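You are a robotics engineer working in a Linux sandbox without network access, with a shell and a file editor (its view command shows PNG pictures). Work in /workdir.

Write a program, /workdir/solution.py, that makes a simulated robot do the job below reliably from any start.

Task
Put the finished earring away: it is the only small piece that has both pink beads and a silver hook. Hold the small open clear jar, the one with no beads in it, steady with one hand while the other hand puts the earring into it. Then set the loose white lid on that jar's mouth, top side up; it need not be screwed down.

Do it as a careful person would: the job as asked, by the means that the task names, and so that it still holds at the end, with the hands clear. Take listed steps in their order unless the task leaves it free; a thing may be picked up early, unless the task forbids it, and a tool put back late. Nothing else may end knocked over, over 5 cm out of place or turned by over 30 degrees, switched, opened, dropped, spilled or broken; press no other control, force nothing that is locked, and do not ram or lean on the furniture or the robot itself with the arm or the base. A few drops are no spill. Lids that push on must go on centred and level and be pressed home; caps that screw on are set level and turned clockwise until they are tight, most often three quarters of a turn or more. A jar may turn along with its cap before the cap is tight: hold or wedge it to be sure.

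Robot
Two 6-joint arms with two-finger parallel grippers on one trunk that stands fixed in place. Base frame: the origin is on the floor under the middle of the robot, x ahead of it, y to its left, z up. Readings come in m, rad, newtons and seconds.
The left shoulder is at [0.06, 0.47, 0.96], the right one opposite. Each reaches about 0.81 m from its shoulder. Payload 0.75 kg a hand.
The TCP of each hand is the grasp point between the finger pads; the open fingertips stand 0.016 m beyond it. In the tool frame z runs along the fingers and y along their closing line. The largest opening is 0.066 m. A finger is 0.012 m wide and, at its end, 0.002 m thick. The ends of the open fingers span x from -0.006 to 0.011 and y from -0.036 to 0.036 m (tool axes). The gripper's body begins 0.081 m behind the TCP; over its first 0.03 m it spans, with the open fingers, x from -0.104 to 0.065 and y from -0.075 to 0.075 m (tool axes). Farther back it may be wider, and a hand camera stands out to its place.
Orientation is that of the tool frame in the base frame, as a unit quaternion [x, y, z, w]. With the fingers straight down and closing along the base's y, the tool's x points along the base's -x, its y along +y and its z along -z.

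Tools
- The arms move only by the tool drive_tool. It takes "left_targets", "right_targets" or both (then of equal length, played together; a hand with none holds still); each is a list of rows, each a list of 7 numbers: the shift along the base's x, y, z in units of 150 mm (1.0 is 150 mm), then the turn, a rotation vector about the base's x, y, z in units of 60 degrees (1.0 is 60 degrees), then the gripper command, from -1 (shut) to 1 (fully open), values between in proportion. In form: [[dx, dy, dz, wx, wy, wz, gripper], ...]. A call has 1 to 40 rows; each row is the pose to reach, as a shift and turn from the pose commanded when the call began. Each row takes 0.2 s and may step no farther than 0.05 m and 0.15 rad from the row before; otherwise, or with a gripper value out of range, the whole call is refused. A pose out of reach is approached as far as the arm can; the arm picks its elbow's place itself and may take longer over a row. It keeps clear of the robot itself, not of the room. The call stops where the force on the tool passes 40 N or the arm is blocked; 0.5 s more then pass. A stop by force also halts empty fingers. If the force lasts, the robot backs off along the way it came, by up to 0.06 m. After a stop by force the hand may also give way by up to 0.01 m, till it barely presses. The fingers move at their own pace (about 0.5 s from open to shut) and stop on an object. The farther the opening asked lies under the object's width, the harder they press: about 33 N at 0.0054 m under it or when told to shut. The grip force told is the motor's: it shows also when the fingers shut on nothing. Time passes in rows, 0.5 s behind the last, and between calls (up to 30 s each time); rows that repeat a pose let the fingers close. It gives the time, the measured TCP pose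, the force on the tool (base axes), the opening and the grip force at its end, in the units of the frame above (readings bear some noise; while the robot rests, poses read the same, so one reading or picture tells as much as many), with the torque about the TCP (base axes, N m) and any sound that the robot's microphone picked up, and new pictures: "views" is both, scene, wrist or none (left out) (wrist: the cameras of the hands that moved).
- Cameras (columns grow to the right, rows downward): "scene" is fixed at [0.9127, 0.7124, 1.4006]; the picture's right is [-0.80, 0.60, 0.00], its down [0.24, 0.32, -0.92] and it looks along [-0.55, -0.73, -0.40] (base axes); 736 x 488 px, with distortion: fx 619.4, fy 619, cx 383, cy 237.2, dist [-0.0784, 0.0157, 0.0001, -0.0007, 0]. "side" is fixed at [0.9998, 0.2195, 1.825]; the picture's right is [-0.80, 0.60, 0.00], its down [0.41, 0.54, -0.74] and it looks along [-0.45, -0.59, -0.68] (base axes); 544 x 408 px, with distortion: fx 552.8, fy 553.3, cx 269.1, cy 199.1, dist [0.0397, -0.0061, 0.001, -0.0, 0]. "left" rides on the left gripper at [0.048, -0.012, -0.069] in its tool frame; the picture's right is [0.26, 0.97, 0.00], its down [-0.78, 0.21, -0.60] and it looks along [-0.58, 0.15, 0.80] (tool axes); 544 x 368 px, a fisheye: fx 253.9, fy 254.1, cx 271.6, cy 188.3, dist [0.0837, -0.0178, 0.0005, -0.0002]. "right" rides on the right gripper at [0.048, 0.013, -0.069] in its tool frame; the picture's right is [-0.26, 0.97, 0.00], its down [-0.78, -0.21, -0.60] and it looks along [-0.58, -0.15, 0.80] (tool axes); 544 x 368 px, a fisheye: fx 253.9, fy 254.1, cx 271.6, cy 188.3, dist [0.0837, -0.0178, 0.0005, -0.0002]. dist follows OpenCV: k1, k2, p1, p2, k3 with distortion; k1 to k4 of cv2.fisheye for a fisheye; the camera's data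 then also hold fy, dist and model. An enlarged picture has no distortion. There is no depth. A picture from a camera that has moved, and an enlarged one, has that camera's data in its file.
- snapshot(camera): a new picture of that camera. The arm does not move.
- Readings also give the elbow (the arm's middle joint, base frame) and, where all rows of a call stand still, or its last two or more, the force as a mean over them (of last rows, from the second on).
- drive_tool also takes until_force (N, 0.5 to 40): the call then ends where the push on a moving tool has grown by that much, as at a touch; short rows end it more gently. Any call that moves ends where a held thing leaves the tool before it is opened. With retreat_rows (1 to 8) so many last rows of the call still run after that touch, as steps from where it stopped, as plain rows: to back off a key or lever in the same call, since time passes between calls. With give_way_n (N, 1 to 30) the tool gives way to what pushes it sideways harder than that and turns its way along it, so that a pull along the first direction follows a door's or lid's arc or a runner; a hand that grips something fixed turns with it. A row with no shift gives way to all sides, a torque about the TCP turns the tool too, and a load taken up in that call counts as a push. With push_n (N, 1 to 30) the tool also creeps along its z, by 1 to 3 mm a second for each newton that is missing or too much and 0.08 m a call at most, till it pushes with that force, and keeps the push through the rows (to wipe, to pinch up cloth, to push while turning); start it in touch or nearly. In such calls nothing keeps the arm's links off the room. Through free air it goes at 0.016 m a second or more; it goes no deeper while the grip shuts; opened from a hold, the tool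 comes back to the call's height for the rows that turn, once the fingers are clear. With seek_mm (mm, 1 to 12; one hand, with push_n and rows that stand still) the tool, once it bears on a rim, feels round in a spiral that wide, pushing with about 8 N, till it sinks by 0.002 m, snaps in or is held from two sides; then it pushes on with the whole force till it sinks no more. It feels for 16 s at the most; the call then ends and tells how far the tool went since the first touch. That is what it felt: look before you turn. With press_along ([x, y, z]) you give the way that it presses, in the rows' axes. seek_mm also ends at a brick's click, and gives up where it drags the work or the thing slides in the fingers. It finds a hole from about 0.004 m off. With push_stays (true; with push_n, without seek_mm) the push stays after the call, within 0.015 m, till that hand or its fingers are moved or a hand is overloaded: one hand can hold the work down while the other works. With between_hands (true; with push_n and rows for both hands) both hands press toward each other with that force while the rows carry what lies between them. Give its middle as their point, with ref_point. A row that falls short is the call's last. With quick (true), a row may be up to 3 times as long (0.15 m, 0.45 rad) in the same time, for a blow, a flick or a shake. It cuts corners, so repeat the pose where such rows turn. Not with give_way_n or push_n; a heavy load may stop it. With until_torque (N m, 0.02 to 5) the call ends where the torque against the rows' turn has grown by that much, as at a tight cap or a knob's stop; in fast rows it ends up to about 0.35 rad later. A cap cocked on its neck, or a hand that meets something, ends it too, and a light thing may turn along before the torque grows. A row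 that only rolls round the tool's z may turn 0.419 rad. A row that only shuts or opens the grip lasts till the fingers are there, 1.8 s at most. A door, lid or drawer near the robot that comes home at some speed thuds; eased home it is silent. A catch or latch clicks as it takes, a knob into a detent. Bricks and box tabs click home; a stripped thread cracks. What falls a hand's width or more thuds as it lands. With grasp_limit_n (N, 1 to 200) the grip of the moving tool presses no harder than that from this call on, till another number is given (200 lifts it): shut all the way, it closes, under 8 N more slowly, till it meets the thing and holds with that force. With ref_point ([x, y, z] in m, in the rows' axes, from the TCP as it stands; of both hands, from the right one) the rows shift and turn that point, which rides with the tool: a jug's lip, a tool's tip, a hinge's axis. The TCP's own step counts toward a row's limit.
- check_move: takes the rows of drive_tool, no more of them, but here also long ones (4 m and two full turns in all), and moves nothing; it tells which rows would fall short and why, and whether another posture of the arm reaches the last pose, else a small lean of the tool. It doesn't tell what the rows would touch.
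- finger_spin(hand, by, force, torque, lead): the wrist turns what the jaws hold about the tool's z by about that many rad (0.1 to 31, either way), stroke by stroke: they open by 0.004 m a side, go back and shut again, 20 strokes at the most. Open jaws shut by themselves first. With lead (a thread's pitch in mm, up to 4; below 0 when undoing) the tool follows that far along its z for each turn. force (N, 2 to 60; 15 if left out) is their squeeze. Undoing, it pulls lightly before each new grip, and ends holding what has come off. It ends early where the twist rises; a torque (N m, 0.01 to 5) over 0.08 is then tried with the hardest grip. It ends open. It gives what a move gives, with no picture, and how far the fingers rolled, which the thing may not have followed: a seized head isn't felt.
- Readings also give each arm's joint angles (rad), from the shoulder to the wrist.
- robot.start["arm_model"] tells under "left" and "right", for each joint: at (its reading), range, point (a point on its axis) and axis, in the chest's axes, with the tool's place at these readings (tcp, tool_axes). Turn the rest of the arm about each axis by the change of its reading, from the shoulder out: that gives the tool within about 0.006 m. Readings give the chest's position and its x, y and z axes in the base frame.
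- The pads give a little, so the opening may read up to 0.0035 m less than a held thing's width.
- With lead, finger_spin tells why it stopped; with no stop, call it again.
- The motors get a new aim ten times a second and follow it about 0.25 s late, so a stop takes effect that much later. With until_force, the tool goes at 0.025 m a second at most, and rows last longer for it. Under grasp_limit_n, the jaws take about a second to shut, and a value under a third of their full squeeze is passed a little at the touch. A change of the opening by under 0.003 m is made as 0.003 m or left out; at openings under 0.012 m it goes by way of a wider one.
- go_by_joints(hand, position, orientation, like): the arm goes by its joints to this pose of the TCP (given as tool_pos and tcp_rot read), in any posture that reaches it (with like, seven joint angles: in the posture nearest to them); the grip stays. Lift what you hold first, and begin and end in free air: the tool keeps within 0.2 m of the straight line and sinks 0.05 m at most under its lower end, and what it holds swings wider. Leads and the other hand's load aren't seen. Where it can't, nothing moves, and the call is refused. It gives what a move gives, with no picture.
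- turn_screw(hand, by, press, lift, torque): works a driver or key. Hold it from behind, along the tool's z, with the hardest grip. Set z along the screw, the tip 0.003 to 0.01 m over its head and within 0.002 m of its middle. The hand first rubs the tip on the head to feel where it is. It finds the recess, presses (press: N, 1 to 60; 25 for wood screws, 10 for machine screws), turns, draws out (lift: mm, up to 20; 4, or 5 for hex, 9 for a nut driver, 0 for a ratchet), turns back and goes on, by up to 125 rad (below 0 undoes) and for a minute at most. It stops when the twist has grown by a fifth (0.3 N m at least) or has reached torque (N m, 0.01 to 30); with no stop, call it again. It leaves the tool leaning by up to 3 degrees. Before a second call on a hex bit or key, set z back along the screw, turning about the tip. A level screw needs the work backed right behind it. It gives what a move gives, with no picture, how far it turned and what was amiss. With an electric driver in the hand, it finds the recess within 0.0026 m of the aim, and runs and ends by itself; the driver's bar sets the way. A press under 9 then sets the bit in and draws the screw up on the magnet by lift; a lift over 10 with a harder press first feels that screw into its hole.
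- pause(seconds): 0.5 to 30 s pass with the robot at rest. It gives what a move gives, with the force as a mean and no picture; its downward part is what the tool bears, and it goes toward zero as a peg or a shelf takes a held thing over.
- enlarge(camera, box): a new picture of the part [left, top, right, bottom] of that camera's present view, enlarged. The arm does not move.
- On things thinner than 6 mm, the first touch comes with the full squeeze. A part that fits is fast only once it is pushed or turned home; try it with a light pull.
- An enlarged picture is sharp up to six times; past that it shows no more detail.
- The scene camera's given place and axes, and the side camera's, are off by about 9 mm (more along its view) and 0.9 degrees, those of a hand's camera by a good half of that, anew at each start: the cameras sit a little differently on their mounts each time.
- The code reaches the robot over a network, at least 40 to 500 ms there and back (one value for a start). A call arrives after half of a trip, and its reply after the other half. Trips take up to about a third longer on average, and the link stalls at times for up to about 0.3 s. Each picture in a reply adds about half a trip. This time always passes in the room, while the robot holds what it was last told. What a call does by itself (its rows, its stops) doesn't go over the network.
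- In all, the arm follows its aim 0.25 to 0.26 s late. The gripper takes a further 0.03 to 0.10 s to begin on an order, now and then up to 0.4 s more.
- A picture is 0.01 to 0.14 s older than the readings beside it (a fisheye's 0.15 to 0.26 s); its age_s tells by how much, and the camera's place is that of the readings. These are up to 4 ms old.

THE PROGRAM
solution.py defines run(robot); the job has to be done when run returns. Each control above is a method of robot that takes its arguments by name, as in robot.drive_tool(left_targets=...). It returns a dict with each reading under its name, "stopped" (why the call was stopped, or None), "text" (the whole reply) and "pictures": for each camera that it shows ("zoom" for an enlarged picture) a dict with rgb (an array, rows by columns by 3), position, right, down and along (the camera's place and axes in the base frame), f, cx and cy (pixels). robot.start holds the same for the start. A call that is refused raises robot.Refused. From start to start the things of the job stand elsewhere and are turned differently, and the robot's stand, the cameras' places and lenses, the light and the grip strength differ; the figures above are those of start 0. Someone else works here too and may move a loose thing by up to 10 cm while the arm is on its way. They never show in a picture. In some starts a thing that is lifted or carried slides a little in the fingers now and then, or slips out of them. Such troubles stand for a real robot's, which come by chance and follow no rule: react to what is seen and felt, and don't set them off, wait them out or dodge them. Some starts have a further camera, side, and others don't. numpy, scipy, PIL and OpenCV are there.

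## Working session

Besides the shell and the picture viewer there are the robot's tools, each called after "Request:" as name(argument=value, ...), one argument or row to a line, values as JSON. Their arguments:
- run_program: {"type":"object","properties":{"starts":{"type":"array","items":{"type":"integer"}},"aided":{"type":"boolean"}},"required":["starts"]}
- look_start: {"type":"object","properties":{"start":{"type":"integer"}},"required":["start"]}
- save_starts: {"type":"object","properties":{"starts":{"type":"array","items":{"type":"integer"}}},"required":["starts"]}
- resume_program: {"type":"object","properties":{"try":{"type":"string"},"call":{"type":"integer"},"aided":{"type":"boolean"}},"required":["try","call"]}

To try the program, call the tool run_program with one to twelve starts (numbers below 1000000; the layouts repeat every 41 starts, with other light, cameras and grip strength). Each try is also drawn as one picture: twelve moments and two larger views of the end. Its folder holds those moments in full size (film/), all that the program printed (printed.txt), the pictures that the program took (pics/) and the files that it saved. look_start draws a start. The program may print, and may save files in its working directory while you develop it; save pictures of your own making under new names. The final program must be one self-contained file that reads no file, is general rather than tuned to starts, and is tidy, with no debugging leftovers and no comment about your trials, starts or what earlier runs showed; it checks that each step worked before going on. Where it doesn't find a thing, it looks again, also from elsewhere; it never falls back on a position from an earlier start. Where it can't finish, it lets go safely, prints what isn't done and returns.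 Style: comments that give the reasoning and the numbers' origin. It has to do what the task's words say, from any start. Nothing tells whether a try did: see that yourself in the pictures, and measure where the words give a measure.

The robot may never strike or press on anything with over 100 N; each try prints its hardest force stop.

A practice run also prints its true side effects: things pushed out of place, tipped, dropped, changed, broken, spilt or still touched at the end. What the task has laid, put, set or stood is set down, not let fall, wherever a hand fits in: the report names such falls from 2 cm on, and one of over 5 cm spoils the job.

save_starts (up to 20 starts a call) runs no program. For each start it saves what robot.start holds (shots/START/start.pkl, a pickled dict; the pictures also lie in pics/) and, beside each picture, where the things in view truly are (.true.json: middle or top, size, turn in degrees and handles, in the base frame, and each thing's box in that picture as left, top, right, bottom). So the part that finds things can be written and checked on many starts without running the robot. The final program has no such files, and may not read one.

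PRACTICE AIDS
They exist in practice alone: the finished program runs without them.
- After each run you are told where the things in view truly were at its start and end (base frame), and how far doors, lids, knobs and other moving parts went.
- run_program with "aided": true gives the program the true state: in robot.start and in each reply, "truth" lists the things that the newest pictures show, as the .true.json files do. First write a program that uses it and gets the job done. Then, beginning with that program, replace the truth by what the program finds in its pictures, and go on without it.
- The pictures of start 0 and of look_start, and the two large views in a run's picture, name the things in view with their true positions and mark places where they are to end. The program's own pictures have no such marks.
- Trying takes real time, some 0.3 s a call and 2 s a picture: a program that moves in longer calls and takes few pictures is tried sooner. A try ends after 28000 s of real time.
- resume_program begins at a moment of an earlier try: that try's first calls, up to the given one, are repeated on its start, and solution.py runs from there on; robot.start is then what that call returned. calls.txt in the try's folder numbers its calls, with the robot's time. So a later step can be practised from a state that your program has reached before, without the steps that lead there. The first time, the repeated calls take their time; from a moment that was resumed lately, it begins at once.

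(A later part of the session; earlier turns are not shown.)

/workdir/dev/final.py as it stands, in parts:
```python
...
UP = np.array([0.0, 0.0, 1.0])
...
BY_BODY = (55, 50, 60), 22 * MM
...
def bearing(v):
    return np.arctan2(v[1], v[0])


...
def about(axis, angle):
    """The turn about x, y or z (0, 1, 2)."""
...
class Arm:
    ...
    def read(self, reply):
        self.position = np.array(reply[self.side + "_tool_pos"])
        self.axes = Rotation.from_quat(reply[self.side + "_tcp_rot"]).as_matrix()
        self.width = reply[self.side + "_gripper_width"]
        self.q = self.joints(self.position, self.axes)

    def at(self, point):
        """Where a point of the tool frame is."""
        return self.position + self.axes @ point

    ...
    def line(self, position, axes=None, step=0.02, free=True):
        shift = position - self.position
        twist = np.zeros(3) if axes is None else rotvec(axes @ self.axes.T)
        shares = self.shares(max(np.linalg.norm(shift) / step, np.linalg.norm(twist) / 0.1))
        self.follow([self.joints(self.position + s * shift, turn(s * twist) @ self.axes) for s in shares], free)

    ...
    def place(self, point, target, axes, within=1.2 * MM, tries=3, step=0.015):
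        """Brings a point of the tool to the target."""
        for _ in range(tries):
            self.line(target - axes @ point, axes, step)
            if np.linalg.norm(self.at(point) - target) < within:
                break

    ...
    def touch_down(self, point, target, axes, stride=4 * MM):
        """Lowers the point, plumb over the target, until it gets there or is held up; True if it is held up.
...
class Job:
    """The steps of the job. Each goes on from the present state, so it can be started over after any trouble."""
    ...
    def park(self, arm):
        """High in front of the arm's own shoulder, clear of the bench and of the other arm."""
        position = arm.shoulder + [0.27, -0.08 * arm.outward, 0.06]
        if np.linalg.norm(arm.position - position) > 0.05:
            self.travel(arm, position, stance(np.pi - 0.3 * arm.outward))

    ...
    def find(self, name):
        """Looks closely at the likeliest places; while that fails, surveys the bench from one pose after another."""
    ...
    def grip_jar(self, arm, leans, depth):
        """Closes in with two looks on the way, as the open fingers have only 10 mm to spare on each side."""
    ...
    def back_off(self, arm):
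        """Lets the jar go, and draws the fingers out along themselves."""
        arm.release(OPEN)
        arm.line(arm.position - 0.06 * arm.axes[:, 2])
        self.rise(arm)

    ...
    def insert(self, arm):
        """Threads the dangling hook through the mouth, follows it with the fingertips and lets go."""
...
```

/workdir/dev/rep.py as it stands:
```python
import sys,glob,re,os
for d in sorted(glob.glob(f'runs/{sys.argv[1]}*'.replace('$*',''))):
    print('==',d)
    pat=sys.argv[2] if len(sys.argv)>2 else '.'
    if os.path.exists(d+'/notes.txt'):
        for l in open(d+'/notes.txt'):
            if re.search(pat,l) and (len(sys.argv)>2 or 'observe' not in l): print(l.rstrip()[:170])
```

Request:
run_program(
  starts=[124,41,128,131,17,22],
  aided=true,
)

```text
start 124: the program ran to its end; ended at 829 s after 282 calls; force stops 0; side effects: none; picture: runs/047_start124/film.png
truly, at the start (base frame, m): spare bead jar middle [0.401, -0.109, 0.789], turned -35.0 degrees; jar lid middle [0.48, 0.12, 0.766], turned -90.0 degrees; bead drop middle [0.488, -0.202, 0.763], turned to -60.6 degrees (shut -125.0, open 125.0); round-nose pliers handle middle [0.582, -0.105, 0.766], turned to -0.0 degrees (shut 0.0, open 15.0)
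truly, at the end (base frame, m): spare bead jar middle [0.407, -0.103, 0.789], turned -33.0 degrees; jar lid middle [0.407, -0.103, 0.818], turned -44.0 degrees; bead drop middle [0.488, -0.202, 0.763], turned to -60.6 degrees (shut -125.0, open 125.0); sorting dish middle [0.63, 0.33, 0.772], turned -90.0 degrees; sponge middle [0.63, -0.53, 0.776]; brass bangle middle [0.67, -0.42, 0.762], turned -90.0 degrees; sorting dish middle [0.65, -0.25, 0.772], turned -90.0 degrees
truly, parts that move: bead drop turns from -125 (shut) to 125 (open) degrees: -60.6 at the start, -60.6 to -60.6 on the way, -60.6 at the end; round-nose pliers handle turns from 0 (shut) to 15 (open) degrees: -0 at the start, -0 to -0 on the way, -0 at the end; flat-nose pliers handle turns from 0 (shut) to 24 (open) degrees: -0 at the start, -0 to -0 on the way, -0 at the end; kitchen scale tare button slides from 0 (shut) to 2 (open) mm: -0 at the start, -0 to -0 on the way, -0 at the end; resin lamp key slides from 0 (shut) to 2 (open) mm: -0 at the start, -0 to -0 on the way, -0 at the end; cleaner time key slides from 0 (shut) to 2 (open) mm: -0 at the start, -0 to -0 on the way, -0 at the end; cleaner start key slides from 0 (shut) to 2 (open) mm: -0 at the start, -0 to -0 on the way, -0 at the end
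close_jar: forced
close_jar: the jar is not where it was
close_jar: the jar was not found
close_jar: the jar was not found
Not done: the earring is in the jar, but the lid is not seated on it.

start 41: the program ran to its end; ended at 649 s after 212 calls; force stops 0; side effects: jar spare was pushed out of place; picture: runs/047_start41/film.png
truly, at the start (base frame, m): spare bead jar middle [0.465, -0.595, 0.789], turned -135.0 degrees; jar lid middle [0.637, -0.537, 0.766], turned -135.0 degrees
truly, at the end (base frame, m): spare bead jar middle [0.639, -0.538, 0.789], turned -133.0 degrees; jar lid middle [0.639, -0.538, 0.818], turned -138.0 degrees
truly, parts that move: round-nose pliers handle turns from 0 (shut) to 15 (open) degrees: -0 at the start, -0 to -0 on the way, -0 at the end; flat-nose pliers handle turns from 0 (shut) to 24 (open) degrees: -0 at the start, -0 to -0 on the way, -0 at the end; bead drop turns from -125 (shut) to 125 (open) degrees: -60.6 at the start, -60.6 to -60.6 on the way, -60.6 at the end; hook eye turns from 0 (shut) to 70 (open) degrees: -0 at the start, -0 to -0 on the way, -0 at the end; hook eye turns from 0 (shut) to 70 (open) degrees: -0 at the start, -0 to -0 on the way, -0 at the end; hook eye turns from 0 (shut) to 70 (open) degrees: -0 at the start, -0 to -0 on the way, -0 at the end
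close_jar: forced
close_jar: the jar is not where it was
close_jar: the jar was not found
close_jar: the jar was not found
Not done: the earring is in the jar, but the lid is not seated on it.

start 128: the program ran to its end; ended at 679 s after 243 calls; force stops 0; side effects: none; picture: runs/047_start128/film.png
truly, at the start (base frame, m): spare bead jar middle [0.479, 0.096, 0.789], turned -142.0 degrees; bead earring middle [0.439, -0.156, 0.761], turned -146.0 degrees; jar lid middle [0.53, 0.17, 0.766], turned -90.0 degrees; bead drop middle [0.428, -0.144, 0.763], turned to -60.6 degrees (shut -125.0, open 125.0); round-nose pliers handle middle [0.632, -0.055, 0.766], turned to -0.0 degrees (shut 0.0, open 15.0); round-nose pliers middle [0.657, -0.052, 0.766], turned -90.0 degrees
truly, at the end (base frame, m): spare bead jar middle [0.426, 0.049, 0.789], turned -141.0 degrees; bead earring middle [0.439, -0.156, 0.761], turned -146.0 degrees; jar lid middle [0.426, 0.049, 0.818], turned -68.0 degrees; bead drop middle [0.428, -0.144, 0.763], turned to -60.6 degrees (shut -125.0, open 125.0); sorting dish middle [0.68, 0.38, 0.772], turned -90.0 degrees; sponge middle [0.68, -0.48, 0.776]
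truly, parts that move: bead drop turns from -125 (shut) to 125 (open) degrees: -60.6 at the start, -60.6 to -60.6 on the way, -60.6 at the end; round-nose pliers handle turns from 0 (shut) to 15 (open) degrees: -0 at the start, -0 to -0 on the way, -0 at the end; kitchen scale tare button slides from 0 (shut) to 2 (open) mm: -0 at the start, -0 to -0 on the way, -0 at the end; pin end turns from 0 (shut) to 85 (open) degrees: -0 at the start, -0 to -0 on the way, -0 at the end; pin end turns from 0 (shut) to 85 (open) degrees: -0 at the start, -0 to -0 on the way, -0 at the end; pin end turns from 0 (shut) to 85 (open) degrees: -0 at the start, -0 to -0 on the way, -0 at the end; hook eye turns from 0 (shut) to 70 (open) degrees: -0 at the start, -0 to -0 on the way, -0 at the end; flat-nose pliers handle turns from 0 (shut) to 24 (open) degrees: -0 at the start, -0 to -0 on the way, -0 at the end
close_jar: forced
close_jar: the jar is not where it was
close_jar: the jar was not found
close_jar: the jar was not found
Not done: the earring is in the jar, but the lid is not seated on it.

start 131: the program crashed; ended at 271 s after 110 calls; force stops 0; side effects: jar spare was pushed out of place; jar spare/cap is still touched; picture: runs/047_start131/film.png
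truly, at the start (base frame, m): spare bead jar middle [0.319, -0.076, 0.789], turned -57.0 degrees; jar lid middle [0.43, 0.07, 0.766], turned -90.0 degrees; bead drop middle [0.496, -0.107, 0.763], turned to -60.6 degrees (shut -125.0, open 125.0); round-nose pliers handle middle [0.532, -0.155, 0.766], turned to -0.0 degrees (shut 0.0, open 15.0); round-nose pliers middle [0.557, -0.152, 0.766], turned -90.0 degrees; head pin middle [0.568, 0.164, 0.761], turned 160.0 degrees; ear hook middle [0.593, 0.105, 0.761], turned -35.0 degrees; head pin middle [0.572, 0.164, 0.761], turned 164.0 degrees; sorting dish middle [0.6, -0.3, 0.772], turned -90.0 degrees; ear hook middle [0.605, 0.026, 0.761], turned -29.0 degrees
truly, at the end (base frame, m): spare bead jar middle [0.282, -0.271, 0.868], turned -72.0 degrees; jar lid middle [0.289, -0.262, 0.895], turned -116.0 degrees; bead drop middle [0.496, -0.107, 0.763], turned to -60.6 degrees (shut -125.0, open 125.0); round-nose pliers handle middle [0.532, -0.155, 0.766], turned to -0.0 degrees (shut 0.0, open 15.0); round-nose pliers middle [0.557, -0.152, 0.766], turned -90.0 degrees; sorting dish middle [0.6, -0.3, 0.772], turned -90.0 degrees; steel bangle middle [0.65, -0.385, 0.762], turned -90.0 degrees; brass bangle middle [0.62, -0.47, 0.762], turned -90.0 degrees; ear hook middle [0.62, -0.031, 0.761], turned -166.0 degrees; ear hook middle [0.62, -0.005, 0.761], turned -92.0 degrees; ear hook middle [0.605, 0.026, 0.761], turned -29.0 degrees
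truly, parts that move: bead drop turns from -125 (shut) to 125 (open) degrees: -60.6 at the start, -60.6 to -60.6 on the way, -60.6 at the end; round-nose pliers handle turns from 0 (shut) to 15 (open) degrees: -0 at the start, -0 to -0 on the way, -0 at the end; kitchen scale tare button slides from 0 (shut) to 2 (open) mm: -0 at the start, -0 to -0 on the way, -0 at the end; resin lamp key slides from 0 (shut) to 2 (open) mm: -0 at the start, -0 to -0 on the way, -0 at the end
close_jar: forced
close_jar: the jar is not where it was
Traceback (most recent call last):
  File "solution.py", line 87, in run
    try: F.run(Spy(robot))
         ~~~~~^^^^^^^^^^^^
  File "/workdir/dev/final.py", line 1405, in run
    elif not job.attempt(job.close_jar):
             ~~~~~~~~~~~^^^^^^^^^^^^^^^
  File "/workdir/dev/final.py", line 1381, in attempt
    step()
    ~~~~^^
  File "solution.py", line 19, in logged
    try: r=f(*a,**k)
           ~^^^^^^^^
  File "/workdir/dev/final.py", line 1347, in close_jar
    self.bring_jar()
    ~~~~~~~~~~~~~~^^
  File "/workdir/dev/final.py", line 1031, in bring_jar
    self.find("jar")
    ~~~~~~~~~^^^^^^^
  File "/workdir/dev/final.py", line 951, in find
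    self.look_from(*survey)
    ~~~~~~~~~~~~~~^^^^^^^^^
  File "/workdir/dev/final.py", line 836, in look_from
    self.set_down(arm)
    ~~~~~~~~~~~~~^^^^^
  File "solution.py", line 19, in logged
    try: r=f(*a,**k)
           ~^^^^^^^^
  File "/workdir/dev/final.py", line 855, in set_down
    origin, axes = arm.origins[arm.load]
                   ~~~~~~~~~~~^^^^^^^^^^
KeyError: 'lid'

start 17: the program ran to its end; ended at 544 s after 204 calls; force stops 0; side effects: none; picture: runs/047_start17/film.png
truly, at the start (base frame, m): spare bead jar middle [0.385, 0.086, 0.789], turned -138.0 degrees; bead earring middle [0.436, -0.196, 0.761], turned 120.0 degrees; jar lid middle [0.43, 0.17, 0.766], turned -90.0 degrees; bead drop middle [0.449, -0.186, 0.763], turned to -60.6 degrees (shut -125.0, open 125.0); round-nose pliers handle middle [0.532, -0.055, 0.766], turned to -0.0 degrees (shut 0.0, open 15.0); round-nose pliers middle [0.557, -0.052, 0.766], turned -90.0 degrees; sorting dish middle [0.6, -0.2, 0.772], turned -90.0 degrees; sorting dish middle [0.58, 0.38, 0.772], turned -90.0 degrees; ear hook middle [0.637, 0.191, 0.761], turned -1.0 degrees; bead link middle [0.622, 0.113, 0.763], turned 66.0 degrees; steel bangle middle [0.65, -0.285, 0.762], turned -90.0 degrees
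truly, at the end (base frame, m): spare bead jar middle [0.373, 0.058, 0.789], turned -133.0 degrees; bead earring middle [0.436, -0.196, 0.761], turned 120.0 degrees; jar lid middle [0.373, 0.058, 0.818], turned -70.0 degrees; bead drop middle [0.449, -0.186, 0.763], turned to -60.6 degrees (shut -125.0, open 125.0); sorting dish middle [0.58, 0.38, 0.772], turned -90.0 degrees; sponge middle [0.58, -0.48, 0.776]; head pin middle [0.568, 0.264, 0.761], turned 160.0 degrees; head pin middle [0.572, 0.264, 0.761], turned 164.0 degrees; head pin middle [0.576, 0.263, 0.761], turned 169.0 degrees; head pin middle [0.581, 0.263, 0.761], turned 174.0 degrees; head pin middle [0.585, 0.266, 0.761], turned 178.0 degrees; brass bangle middle [0.62, -0.37, 0.762], turned -90.0 degrees; head pin middle [0.589, 0.263, 0.761], turned -178.0 degrees; head pin middle [0.593, 0.264, 0.761], turned -174.0 degrees; head pin middle [0.597, 0.263, 0.761], turned -169.0 degrees; head pin middle [0.601, 0.265, 0.761], turned -165.0 degrees
truly, parts that move: bead drop turns from -125 (shut) to 125 (open) degrees: -60.6 at the start, -60.6 to -60.6 on the way, -60.6 at the end; round-nose pliers handle turns from 0 (shut) to 15 (open) degrees: -0 at the start, -0 to -0 on the way, -0 at the end; flat-nose pliers handle turns from 0 (shut) to 24 (open) degrees: -0 at the start, -0 to -0 on the way, -0 at the end; hook eye turns from 0 (shut) to 70 (open) degrees: -0 at the start, -0 to -0 on the way, -0 at the end; kitchen scale tare button slides from 0 (shut) to 2 (open) mm: -0 at the start, -0 to -0 on the way, -0 at the end; resin lamp key slides from 0 (shut) to 2 (open) mm: -0 at the start, -0 to -0 on the way, -0 at the end; cleaner time key slides from 0 (shut) to 2 (open) mm: -0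 at the start, -0 to -0 on the way, -0 at the end; cleaner start key slides from 0 (shut) to 2 (open) mm: -0 at the start, -0 to -0 on the way, -0 at the end
close_jar: forced
close_jar: the jar is not where it was
close_jar: the jar was not found
close_jar: the jar is not where it was
Not done: the earring is in the jar, but the lid is not seated on it.

start 22: the program crashed; ended at 181 s after 77 calls; force stops 0; side effects: jar spare was pushed out of place; jar spare/cap is still touched; picture: runs/047_start22/film.png
truly, at the start (base frame, m): spare bead jar middle [0.475, -0.089, 0.789], turned 51.0 degrees; bead earring middle [0.406, -0.151, 0.761], turned -164.0 degrees; jar lid middle [0.43, 0.17, 0.766], turned -90.0 degrees; bead drop middle [0.4, -0.136, 0.763], turned to -60.6 degrees (shut -125.0, open 125.0); round-nose pliers handle middle [0.532, -0.055, 0.766], turned to -0.0 degrees (shut 0.0, open 15.0); round-nose pliers middle [0.557, -0.052, 0.766], turned -90.0 degrees; sorting dish middle [0.6, -0.2, 0.772], turned -90.0 degrees
truly, at the end (base frame, m): spare bead jar middle [0.462, -0.245, 0.848], turned 38.0 degrees; bead earring middle [0.406, -0.151, 0.761], turned -164.0 degrees; jar lid middle [0.473, -0.237, 0.875], turned 148.0 degrees; sorting dish middle [0.6, -0.2, 0.772], turned -90.0 degrees; bead drop middle [0.4, -0.136, 0.763], turned to -60.6 degrees (shut -125.0, open 125.0); round-nose pliers handle middle [0.532, -0.055, 0.766], turned to -0.0 degrees (shut 0.0, open 15.0); round-nose pliers middle [0.557, -0.052, 0.766], turned -90.0 degrees; steel bangle middle [0.65, -0.285, 0.762], turned -90.0 degrees; brass bangle middle [0.62, -0.37, 0.762], turned -90.0 degrees; ear hook middle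 [0.605, 0.126, 0.761], turned -29.0 degrees; bead link middle [0.622, 0.113, 0.763], turned 66.0 degrees; sponge middle [0.58, -0.48, 0.776]; ear hook middle [0.593, 0.205, 0.761], turned -35.0 degrees; ear hook middle [0.633, 0.187, 0.761], turned -151.0 degrees; ear hook middle [0.637, 0.191, 0.761], turned -1.0 degrees; heart charm middle [0.75, -0.122, 0.77], turned 20.0 degrees
truly, parts that move: bead drop turns from -125 (shut) to 125 (open) degrees: -60.6 at the start, -60.6 to -60.6 on the way, -60.6 at the end; round-nose pliers handle turns from 0 (shut) to 15 (open) degrees: -0 at the start, -0 to -0 on the way, -0 at the end; flat-nose pliers handle turns from 0 (shut) to 24 (open) degrees: -0 at the start, -0 to -0 on the way, -0 at the end
close_jar: forced
close_jar: the jar is not where it was
Traceback (most recent call last):
  File "solution.py", line 87, in run
    try: F.run(Spy(robot))
         ~~~~~^^^^^^^^^^^^
  File "/workdir/dev/final.py", line 1405, in run
    elif not job.attempt(job.close_jar):
             ~~~~~~~~~~~^^^^^^^^^^^^^^^
  File "/workdir/dev/final.py", line 1381, in attempt
    step()
    ~~~~^^
  File "solution.py", line 19, in logged
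    try: r=f(*a,**k)
           ~^^^^^^^^
  File "/workdir/dev/final.py", line 1347, in close_jar
    self.bring_jar()
    ~~~~~~~~~~~~~~^^
  File "/workdir/dev/final.py", line 1031, in bring_jar
    self.find("jar")
    ~~~~~~~~~^^^^^^^
  File "/workdir/dev/final.py", line 958, in find
    return self.confirm(name, tried[-1])
           ~~~~~~~~~~~~^^^^^^^^^^^^^^^^^
  File "solution.py", line 19, in logged
    try: r=f(*a,**k)
           ~^^^^^^^^
  File "/workdir/dev/final.py", line 920, in confirm
    seen = self.spot(arm, name, guess)
  File "/workdir/dev/final.py", line 905, in spot
    self.hover(arm, guess + back * level(arm.shoulder - guess))
    ~~~~~~~~~~^^^^^^^^^^^^^^^^^^^^^^^^^^^^^^^^^^^^^^^^^^^^^^^^^
  File "/workdir/dev/final.py", line 851, in hover
    self.look_from(arm, *best(options))
    ~~~~~~~~~~~~~~^^^^^^^^^^^^^^^^^^^^^
  File "/workdir/dev/final.py", line 836, in look_from
    self.set_down(arm)
    ~~~~~~~~~~~~~^^^^^
  File "solution.py", line 19, in logged
    try: r=f(*a,**k)
           ~^^^^^^^^
  File "/workdir/dev/final.py", line 855, in set_down
    origin, axes = arm.origins[arm.load]
                   ~~~~~~~~~~~^^^^^^^^^^
KeyError: 'lid'
```

```bash
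cd /workdir && grep -H 'bring jar' runs/04[0-3]*/notes.txt | sed 's/runs\///; s/\/notes.txt//'; python dev/rep.py 047 '!!|take|seat at|best_fit <check' | cut -c1-130 | head -60
```

```text
040_start10:bring jar [-24.  56.  -0.] 0.061
040_start5:bring jar [-24. -56.  -0.] 0.061
041_start21:bring jar [-16. -56.  -0.] 0.058
041_start22:bring jar [-8. 48. -0.] 0.049
042_start22:bring jar [-8. 48. -0.] 0.053
042_start23:bring jar [-16.  64.  -0.] 0.066
042_start27:bring jar [-24.  80.  -0.] 0.084
043_start30:bring jar [-16.  48.  -0.] 0.051
043_start32:bring jar [-24. -96.  -0.] 0.099
043_start36:bring jar [-16. -56.  -0.] 0.058
043_start37:bring jar [-16.  56.  -0.] 0.058
== runs/047_start124
take left lid 0.044 ([-0.5 -0.   9.6] [-644.9    0.  -764.3] None)
 seat at [ 406.7 -103.   824. ] [ 22.7   3.8 999.7]
 best_fit <check_lid lid -> ([ 406.3 -102.   824.3] [-26.3 -10.6 999.6] 0.674 1.0)
!! retreat forced
take right lid 0.044 ([2.1 0.  7.3] [-354.4    4.8 -935.1] None)
!! retreat the jar is not where it was
!! retreat the jar was not found
!! retreat the jar was not found
== runs/047_start128
take left lid 0.044 ([ 1.7 -0.   5. ] [-428.3    2.9 -903.6] None)
 seat at [422.   49.5 824.2] [ 35.2  -3.1 999.4]
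 best_fit <check_lid lid -> ([423.3  50.9 824.3] [   8.7   -4.  1000. ] 0.752 1.0)
!! retreat forced
take right lid 0.044 ([0.6 0.  7.7] [-526.9    5.4 -849.9] None)
!! retreat the jar is not where it was
!! retreat the jar was not found
!! retreat the jar was not found
== runs/047_start131
take left lid 0.044 ([2.2 0.  4.5] [-344.     1.4 -939. ] None)
 seat at [312.1 -76.9 823.5] [   5.9   -7.  1000. ]
 best_fit <check_lid lid -> ([313.  -75.8 823.1] [-15.5  -6.4 999.9] 0.833 1.0)
!! retreat forced
take right lid 0.044 ([ 2.4 -0.   7.9] [-371.5   19.2 -928.3] None)
!! retreat the jar is not where it was
== runs/047_start17
take left lid 0.044 ([ 2.7 -0.   5.4] [-346.5  -18.7 -937.9] None)
 seat at [391.5  98.6 824.2] [ 20.8 -18.8 999.6]
 best_fit <check_lid lid -> ([391.9  97.8 822.9] [-49.3 -55.3 997.3] 0.685 1.0)
!! retreat forced
take right lid 0.044 ([-1.4  0.   8.7] [-580.8   13.9 -813.9] None)
!! retreat the jar is not where it was
!! retreat the jar was not found
take right lid 0.044 ([-2.6  0.  11.4] [-749.    40.2 -661.3] None)
!! retreat the jar is not where it was
== runs/047_start22
take left lid 0.044 ([-1.9  0.  10.7] [-710.6   -2.  -703.6] None)
 seat at [470.1 -84.8 809.6] [ -32.1 -123.9  991.8]
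 best_fit <check_lid lid -> ([472.6 -84.4 809.3] [ -40.2 -122.3  991.7] 0.82 0.953)
!! retreat forced
take right lid 0.044 ([ 0.5 -0.   7.4] [-443.    14.2 -896.4] None)
!! retreat the jar is not where it was
== runs/047_start41
take right lid 0.044 ([ 3.6 -0.   4.6] [-342.7    9.3 -939.4] None)
 seat at [ 469.  -594.1  827.5] [-11.  -18.9 999.8]
 best_fit <check_lid lid -> ([ 469.1 -593.5  827.2] [-66.9  36.3 997.1] 0.672 1.0)
!! retreat forced
take right lid 0.044 ([1.9 0.  7.4] [-363.7    1.3 -931.5] None)
!! retreat the jar is not where it was
!! retreat the jar was not found
!! retreat the jar was not found
```

```bash
cd /workdir && cat > solution.py <<'E'
import sys; sys.path.insert(0,'/workdir/dev')
from final import *
import os
def run(robot):
    n=len(open('/workdir/dev/cnt').read());open('/workdir/dev/cnt','a').write('x')
    j=Job(robot);j.find('lid');j.find('jar');arm=j.arms[1];j.park(j.arms[0])
    j.grip_jar(arm,*BY_BODY)
    shift=np.array([[-0.09,-0.08,0],[-0.10,-0.19,0]][n%2]);print(shift)
    goal, axes = arm.position + shift, arm.axes
    arm.line(arm.position + 0.025 * UP)
    axes=about(2,bearing(goal-arm.shoulder)-arm.q[0])@axes
    arm.line(goal + 0.025 * UP, axes, 0.01)
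    arm.touch_down(np.zeros(3), goal - 0.015 * UP, axes)
    j.place["jar"] = arm.at(arm.grasp.point)
    j.back_off(arm)
E
: > dev/cnt
```

```text
(no output)
```

Request:
run_program(
  starts=[3,126],
  aided=true,
)

```text
start 3: the program crashed; ended at 80 s after 31 calls; force stops 0; side effects: jar spare is still touched; picture: runs/048_start3/film.png
truly, at the start (base frame, m): spare bead jar middle [0.442, -0.079, 0.789], turned 125.0 degrees; bead earring middle [0.407, -0.15, 0.761], turned 1.0 degrees; jar lid middle [0.38, 0.12, 0.766], turned -90.0 degrees; bead drop middle [0.41, -0.166, 0.763], turned to -60.6 degrees (shut -125.0, open 125.0); ear hook middle [0.542, 0.155, 0.761], turned -35.0 degrees; ear hook middle [0.555, 0.076, 0.761], turned -29.0 degrees; sorting dish middle [0.55, -0.25, 0.772], turned -90.0 degrees; bead link middle [0.572, 0.063, 0.763], turned 66.0 degrees; ear hook middle [0.57, 0.045, 0.761], turned -92.0 degrees; round-nose pliers handle middle [0.482, -0.105, 0.766], turned to -0.0 degrees (shut 0.0, open 15.0); ear hook middle [0.571, 0.02, 0.761], turned 9.0 degrees; ear hook middle [0.57, 0.019, 0.761], turned -166.0 degrees; round-nose pliers middle [0.507, -0.101, 0.766], turned -90.0 degrees; ear hook middle [0.587, 0.141, 0.761], turned -1.0 degrees; steel bangle middle [0.6, -0.335, 0.762], turned -90.0 degrees; bead link middle [0.631, 0.096, 0.763], turned 101.0 degrees
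truly, at the end (base frame, m): spare bead jar middle [0.344, -0.271, 0.789], turned 115.0 degrees; bead earring middle [0.407, -0.15, 0.761], turned 1.0 degrees; jar lid middle [0.38, 0.12, 0.766], turned -90.0 degrees; bead drop middle [0.41, -0.166, 0.763], turned to -60.6 degrees (shut -125.0, open 125.0); sorting dish middle [0.55, -0.25, 0.772], turned -90.0 degrees; round-nose pliers handle middle [0.482, -0.105, 0.766], turned to -0.0 degrees (shut 0.0, open 15.0); round-nose pliers middle [0.507, -0.101, 0.766], turned -90.0 degrees; steel bangle middle [0.6, -0.335, 0.762], turned -90.0 degrees; brass bangle middle [0.57, -0.42, 0.762], turned -90.0 degrees; sponge middle [0.53, -0.53, 0.776]; sorting dish middle [0.53, 0.33, 0.772], turned -90.0 degrees; ear hook middle [0.571, 0.02, 0.761], turned 9.0 degrees; heart charm middle [0.7, -0.172, 0.77], turned 20.0 degrees; ear hook middle [0.57, 0.019, 0.761], turned -166.0 degrees; head pin middle [0.531, 0.214, 0.761], turned 174.0 degrees; head pin middle [0.535, 0.216, 0.761], turned 178.0 degrees
truly, parts that move: bead drop turns from -125 (shut) to 125 (open) degrees: -60.6 at the start, -60.6 to -60.6 on the way, -60.6 at the end; round-nose pliers handle turns from 0 (shut) to 15 (open) degrees: -0 at the start, -0 to -0 on the way, -0 at the end; flat-nose pliers handle turns from 0 (shut) to 24 (open) degrees: -0 at the start, -0 to -0 on the way, -0 at the end; hook eye turns from 0 (shut) to 70 (open) degrees: -0 at the start, -0 to -0 on the way, -0 at the end
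[-0.1  -0.19  0.  ]
Traceback (most recent call last):
  File "solution.py", line 13, in run
    arm.touch_down(np.zeros(3), goal - 0.015 * UP, axes)
    ~~~~~~~~~~~~~~^^^^^^^^^^^^^^^^^^^^^^^^^^^^^^^^^^^^^^
  File "/workdir/dev/final.py", line 691, in touch_down
    self.line(np.r_[target[:2], height] - axes @ point, axes, stride, free=False)
    ~~~~~~~~~^^^^^^^^^^^^^^^^^^^^^^^^^^^^^^^^^^^^^^^^^^^^^^^^^^^^^^^^^^^^^^^^^^^^
  File "/workdir/dev/final.py", line 647, in line
    self.follow([self.joints(self.position + s * shift, turn(s * twist) @ self.axes) for s in shares], free)
    ~~~~~~~~~~~^^^^^^^^^^^^^^^^^^^^^^^^^^^^^^^^^^^^^^^^^^^^^^^^^^^^^^^^^^^^^^^^^^^^^^^^^^^^^^^^^^^^^^^^^^^^^
  File "/workdir/dev/final.py", line 629, in follow
    self.drive([self.pose(q) for q in aims])
    ~~~~~~~~~~^^^^^^^^^^^^^^^^^^^^^^^^^^^^^^
  File "/workdir/dev/final.py", line 612, in drive
    raise Trouble(f"the {self.side} hand was stopped: {reason}")
final.Trouble: the right hand was stopped: right hand out of reach, approached as far as the arm can

start 126: the program ran to its end; ended at 86 s after 37 calls; force stops 0; side effects: none; picture: runs/048_start126/film.png
truly, at the start (base frame, m): spare bead jar middle [0.442, -0.079, 0.789], turned 125.0 degrees; bead earring middle [0.407, -0.151, 0.761], turned 1.0 degrees; jar lid middle [0.38, 0.12, 0.766], turned -90.0 degrees; bead drop middle [0.41, -0.166, 0.763], turned to -60.6 degrees (shut -125.0, open 125.0); sorting dish middle [0.55, -0.25, 0.772], turned -90.0 degrees; round-nose pliers handle middle [0.482, -0.105, 0.766], turned to -0.0 degrees (shut 0.0, open 15.0); round-nose pliers middle [0.507, -0.102, 0.766], turned -90.0 degrees; steel bangle middle [0.6, -0.335, 0.762], turned -90.0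 degrees; brass bangle middle [0.57, -0.42, 0.762], turned -90.0 degrees; sponge middle [0.53, -0.53, 0.776]; heart charm middle [0.7, -0.172, 0.77], turned 20.0 degrees
truly, at the end (base frame, m): spare bead jar middle [0.357, -0.16, 0.789], turned 131.0 degrees; bead earring middle [0.407, -0.151, 0.761], turned 1.0 degrees; jar lid middle [0.38, 0.12, 0.766], turned -90.0 degrees; bead drop middle [0.41, -0.166, 0.763], turned to -60.6 degrees (shut -125.0, open 125.0); round-nose pliers handle middle [0.482, -0.105, 0.766], turned to -0.0 degrees (shut 0.0, open 15.0); round-nose pliers middle [0.507, -0.102, 0.766], turned -90.0 degrees; sorting dish middle [0.55, -0.25, 0.772], turned -90.0 degrees; steel bangle middle [0.6, -0.335, 0.762], turned -90.0 degrees; sorting dish middle [0.53, 0.33, 0.772], turned -90.0 degrees; brass bangle middle [0.57, -0.42, 0.762], turned -90.0 degrees; kitchen scale tare button middle [0.474, 0.565, 0.779], slid to -0.0 (shut 0.0, open 0.002); ear hook middle [0.571, 0.019, 0.761], turned 9.0 degrees; ear hook middle [0.57, 0.019, 0.761], turned -166.0 degrees; spacer bead middle [0.505, 0.082, 0.762], turned -20.0 degrees; ear hook middle [0.57, 0.045, 0.761], turned -92.0 degrees; spacer bead middle [0.518, 0.082, 0.762], turned 55.0 degrees
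truly, parts that move: bead drop turns from -125 (shut) to 125 (open) degrees: -60.6 at the start, -60.6 to -60.6 on the way, -60.6 at the end; round-nose pliers handle turns from 0 (shut) to 15 (open) degrees: -0 at the start, -0 to -0 on the way, -0 at the end; flat-nose pliers handle turns from 0 (shut) to 24 (open) degrees: -0 at the start, -0 to -0 on the way, -0 at the end; kitchen scale tare button slides from 0 (shut) to 2 (open) mm: -0 at the start, -0 to -0 on the way, -0 at the end; hook eye turns from 0 (shut) to 70 (open) degrees: -0 at the start, -0 to -0 on the way, -0 at the end
[-0.09 -0.08  0.  ]
```

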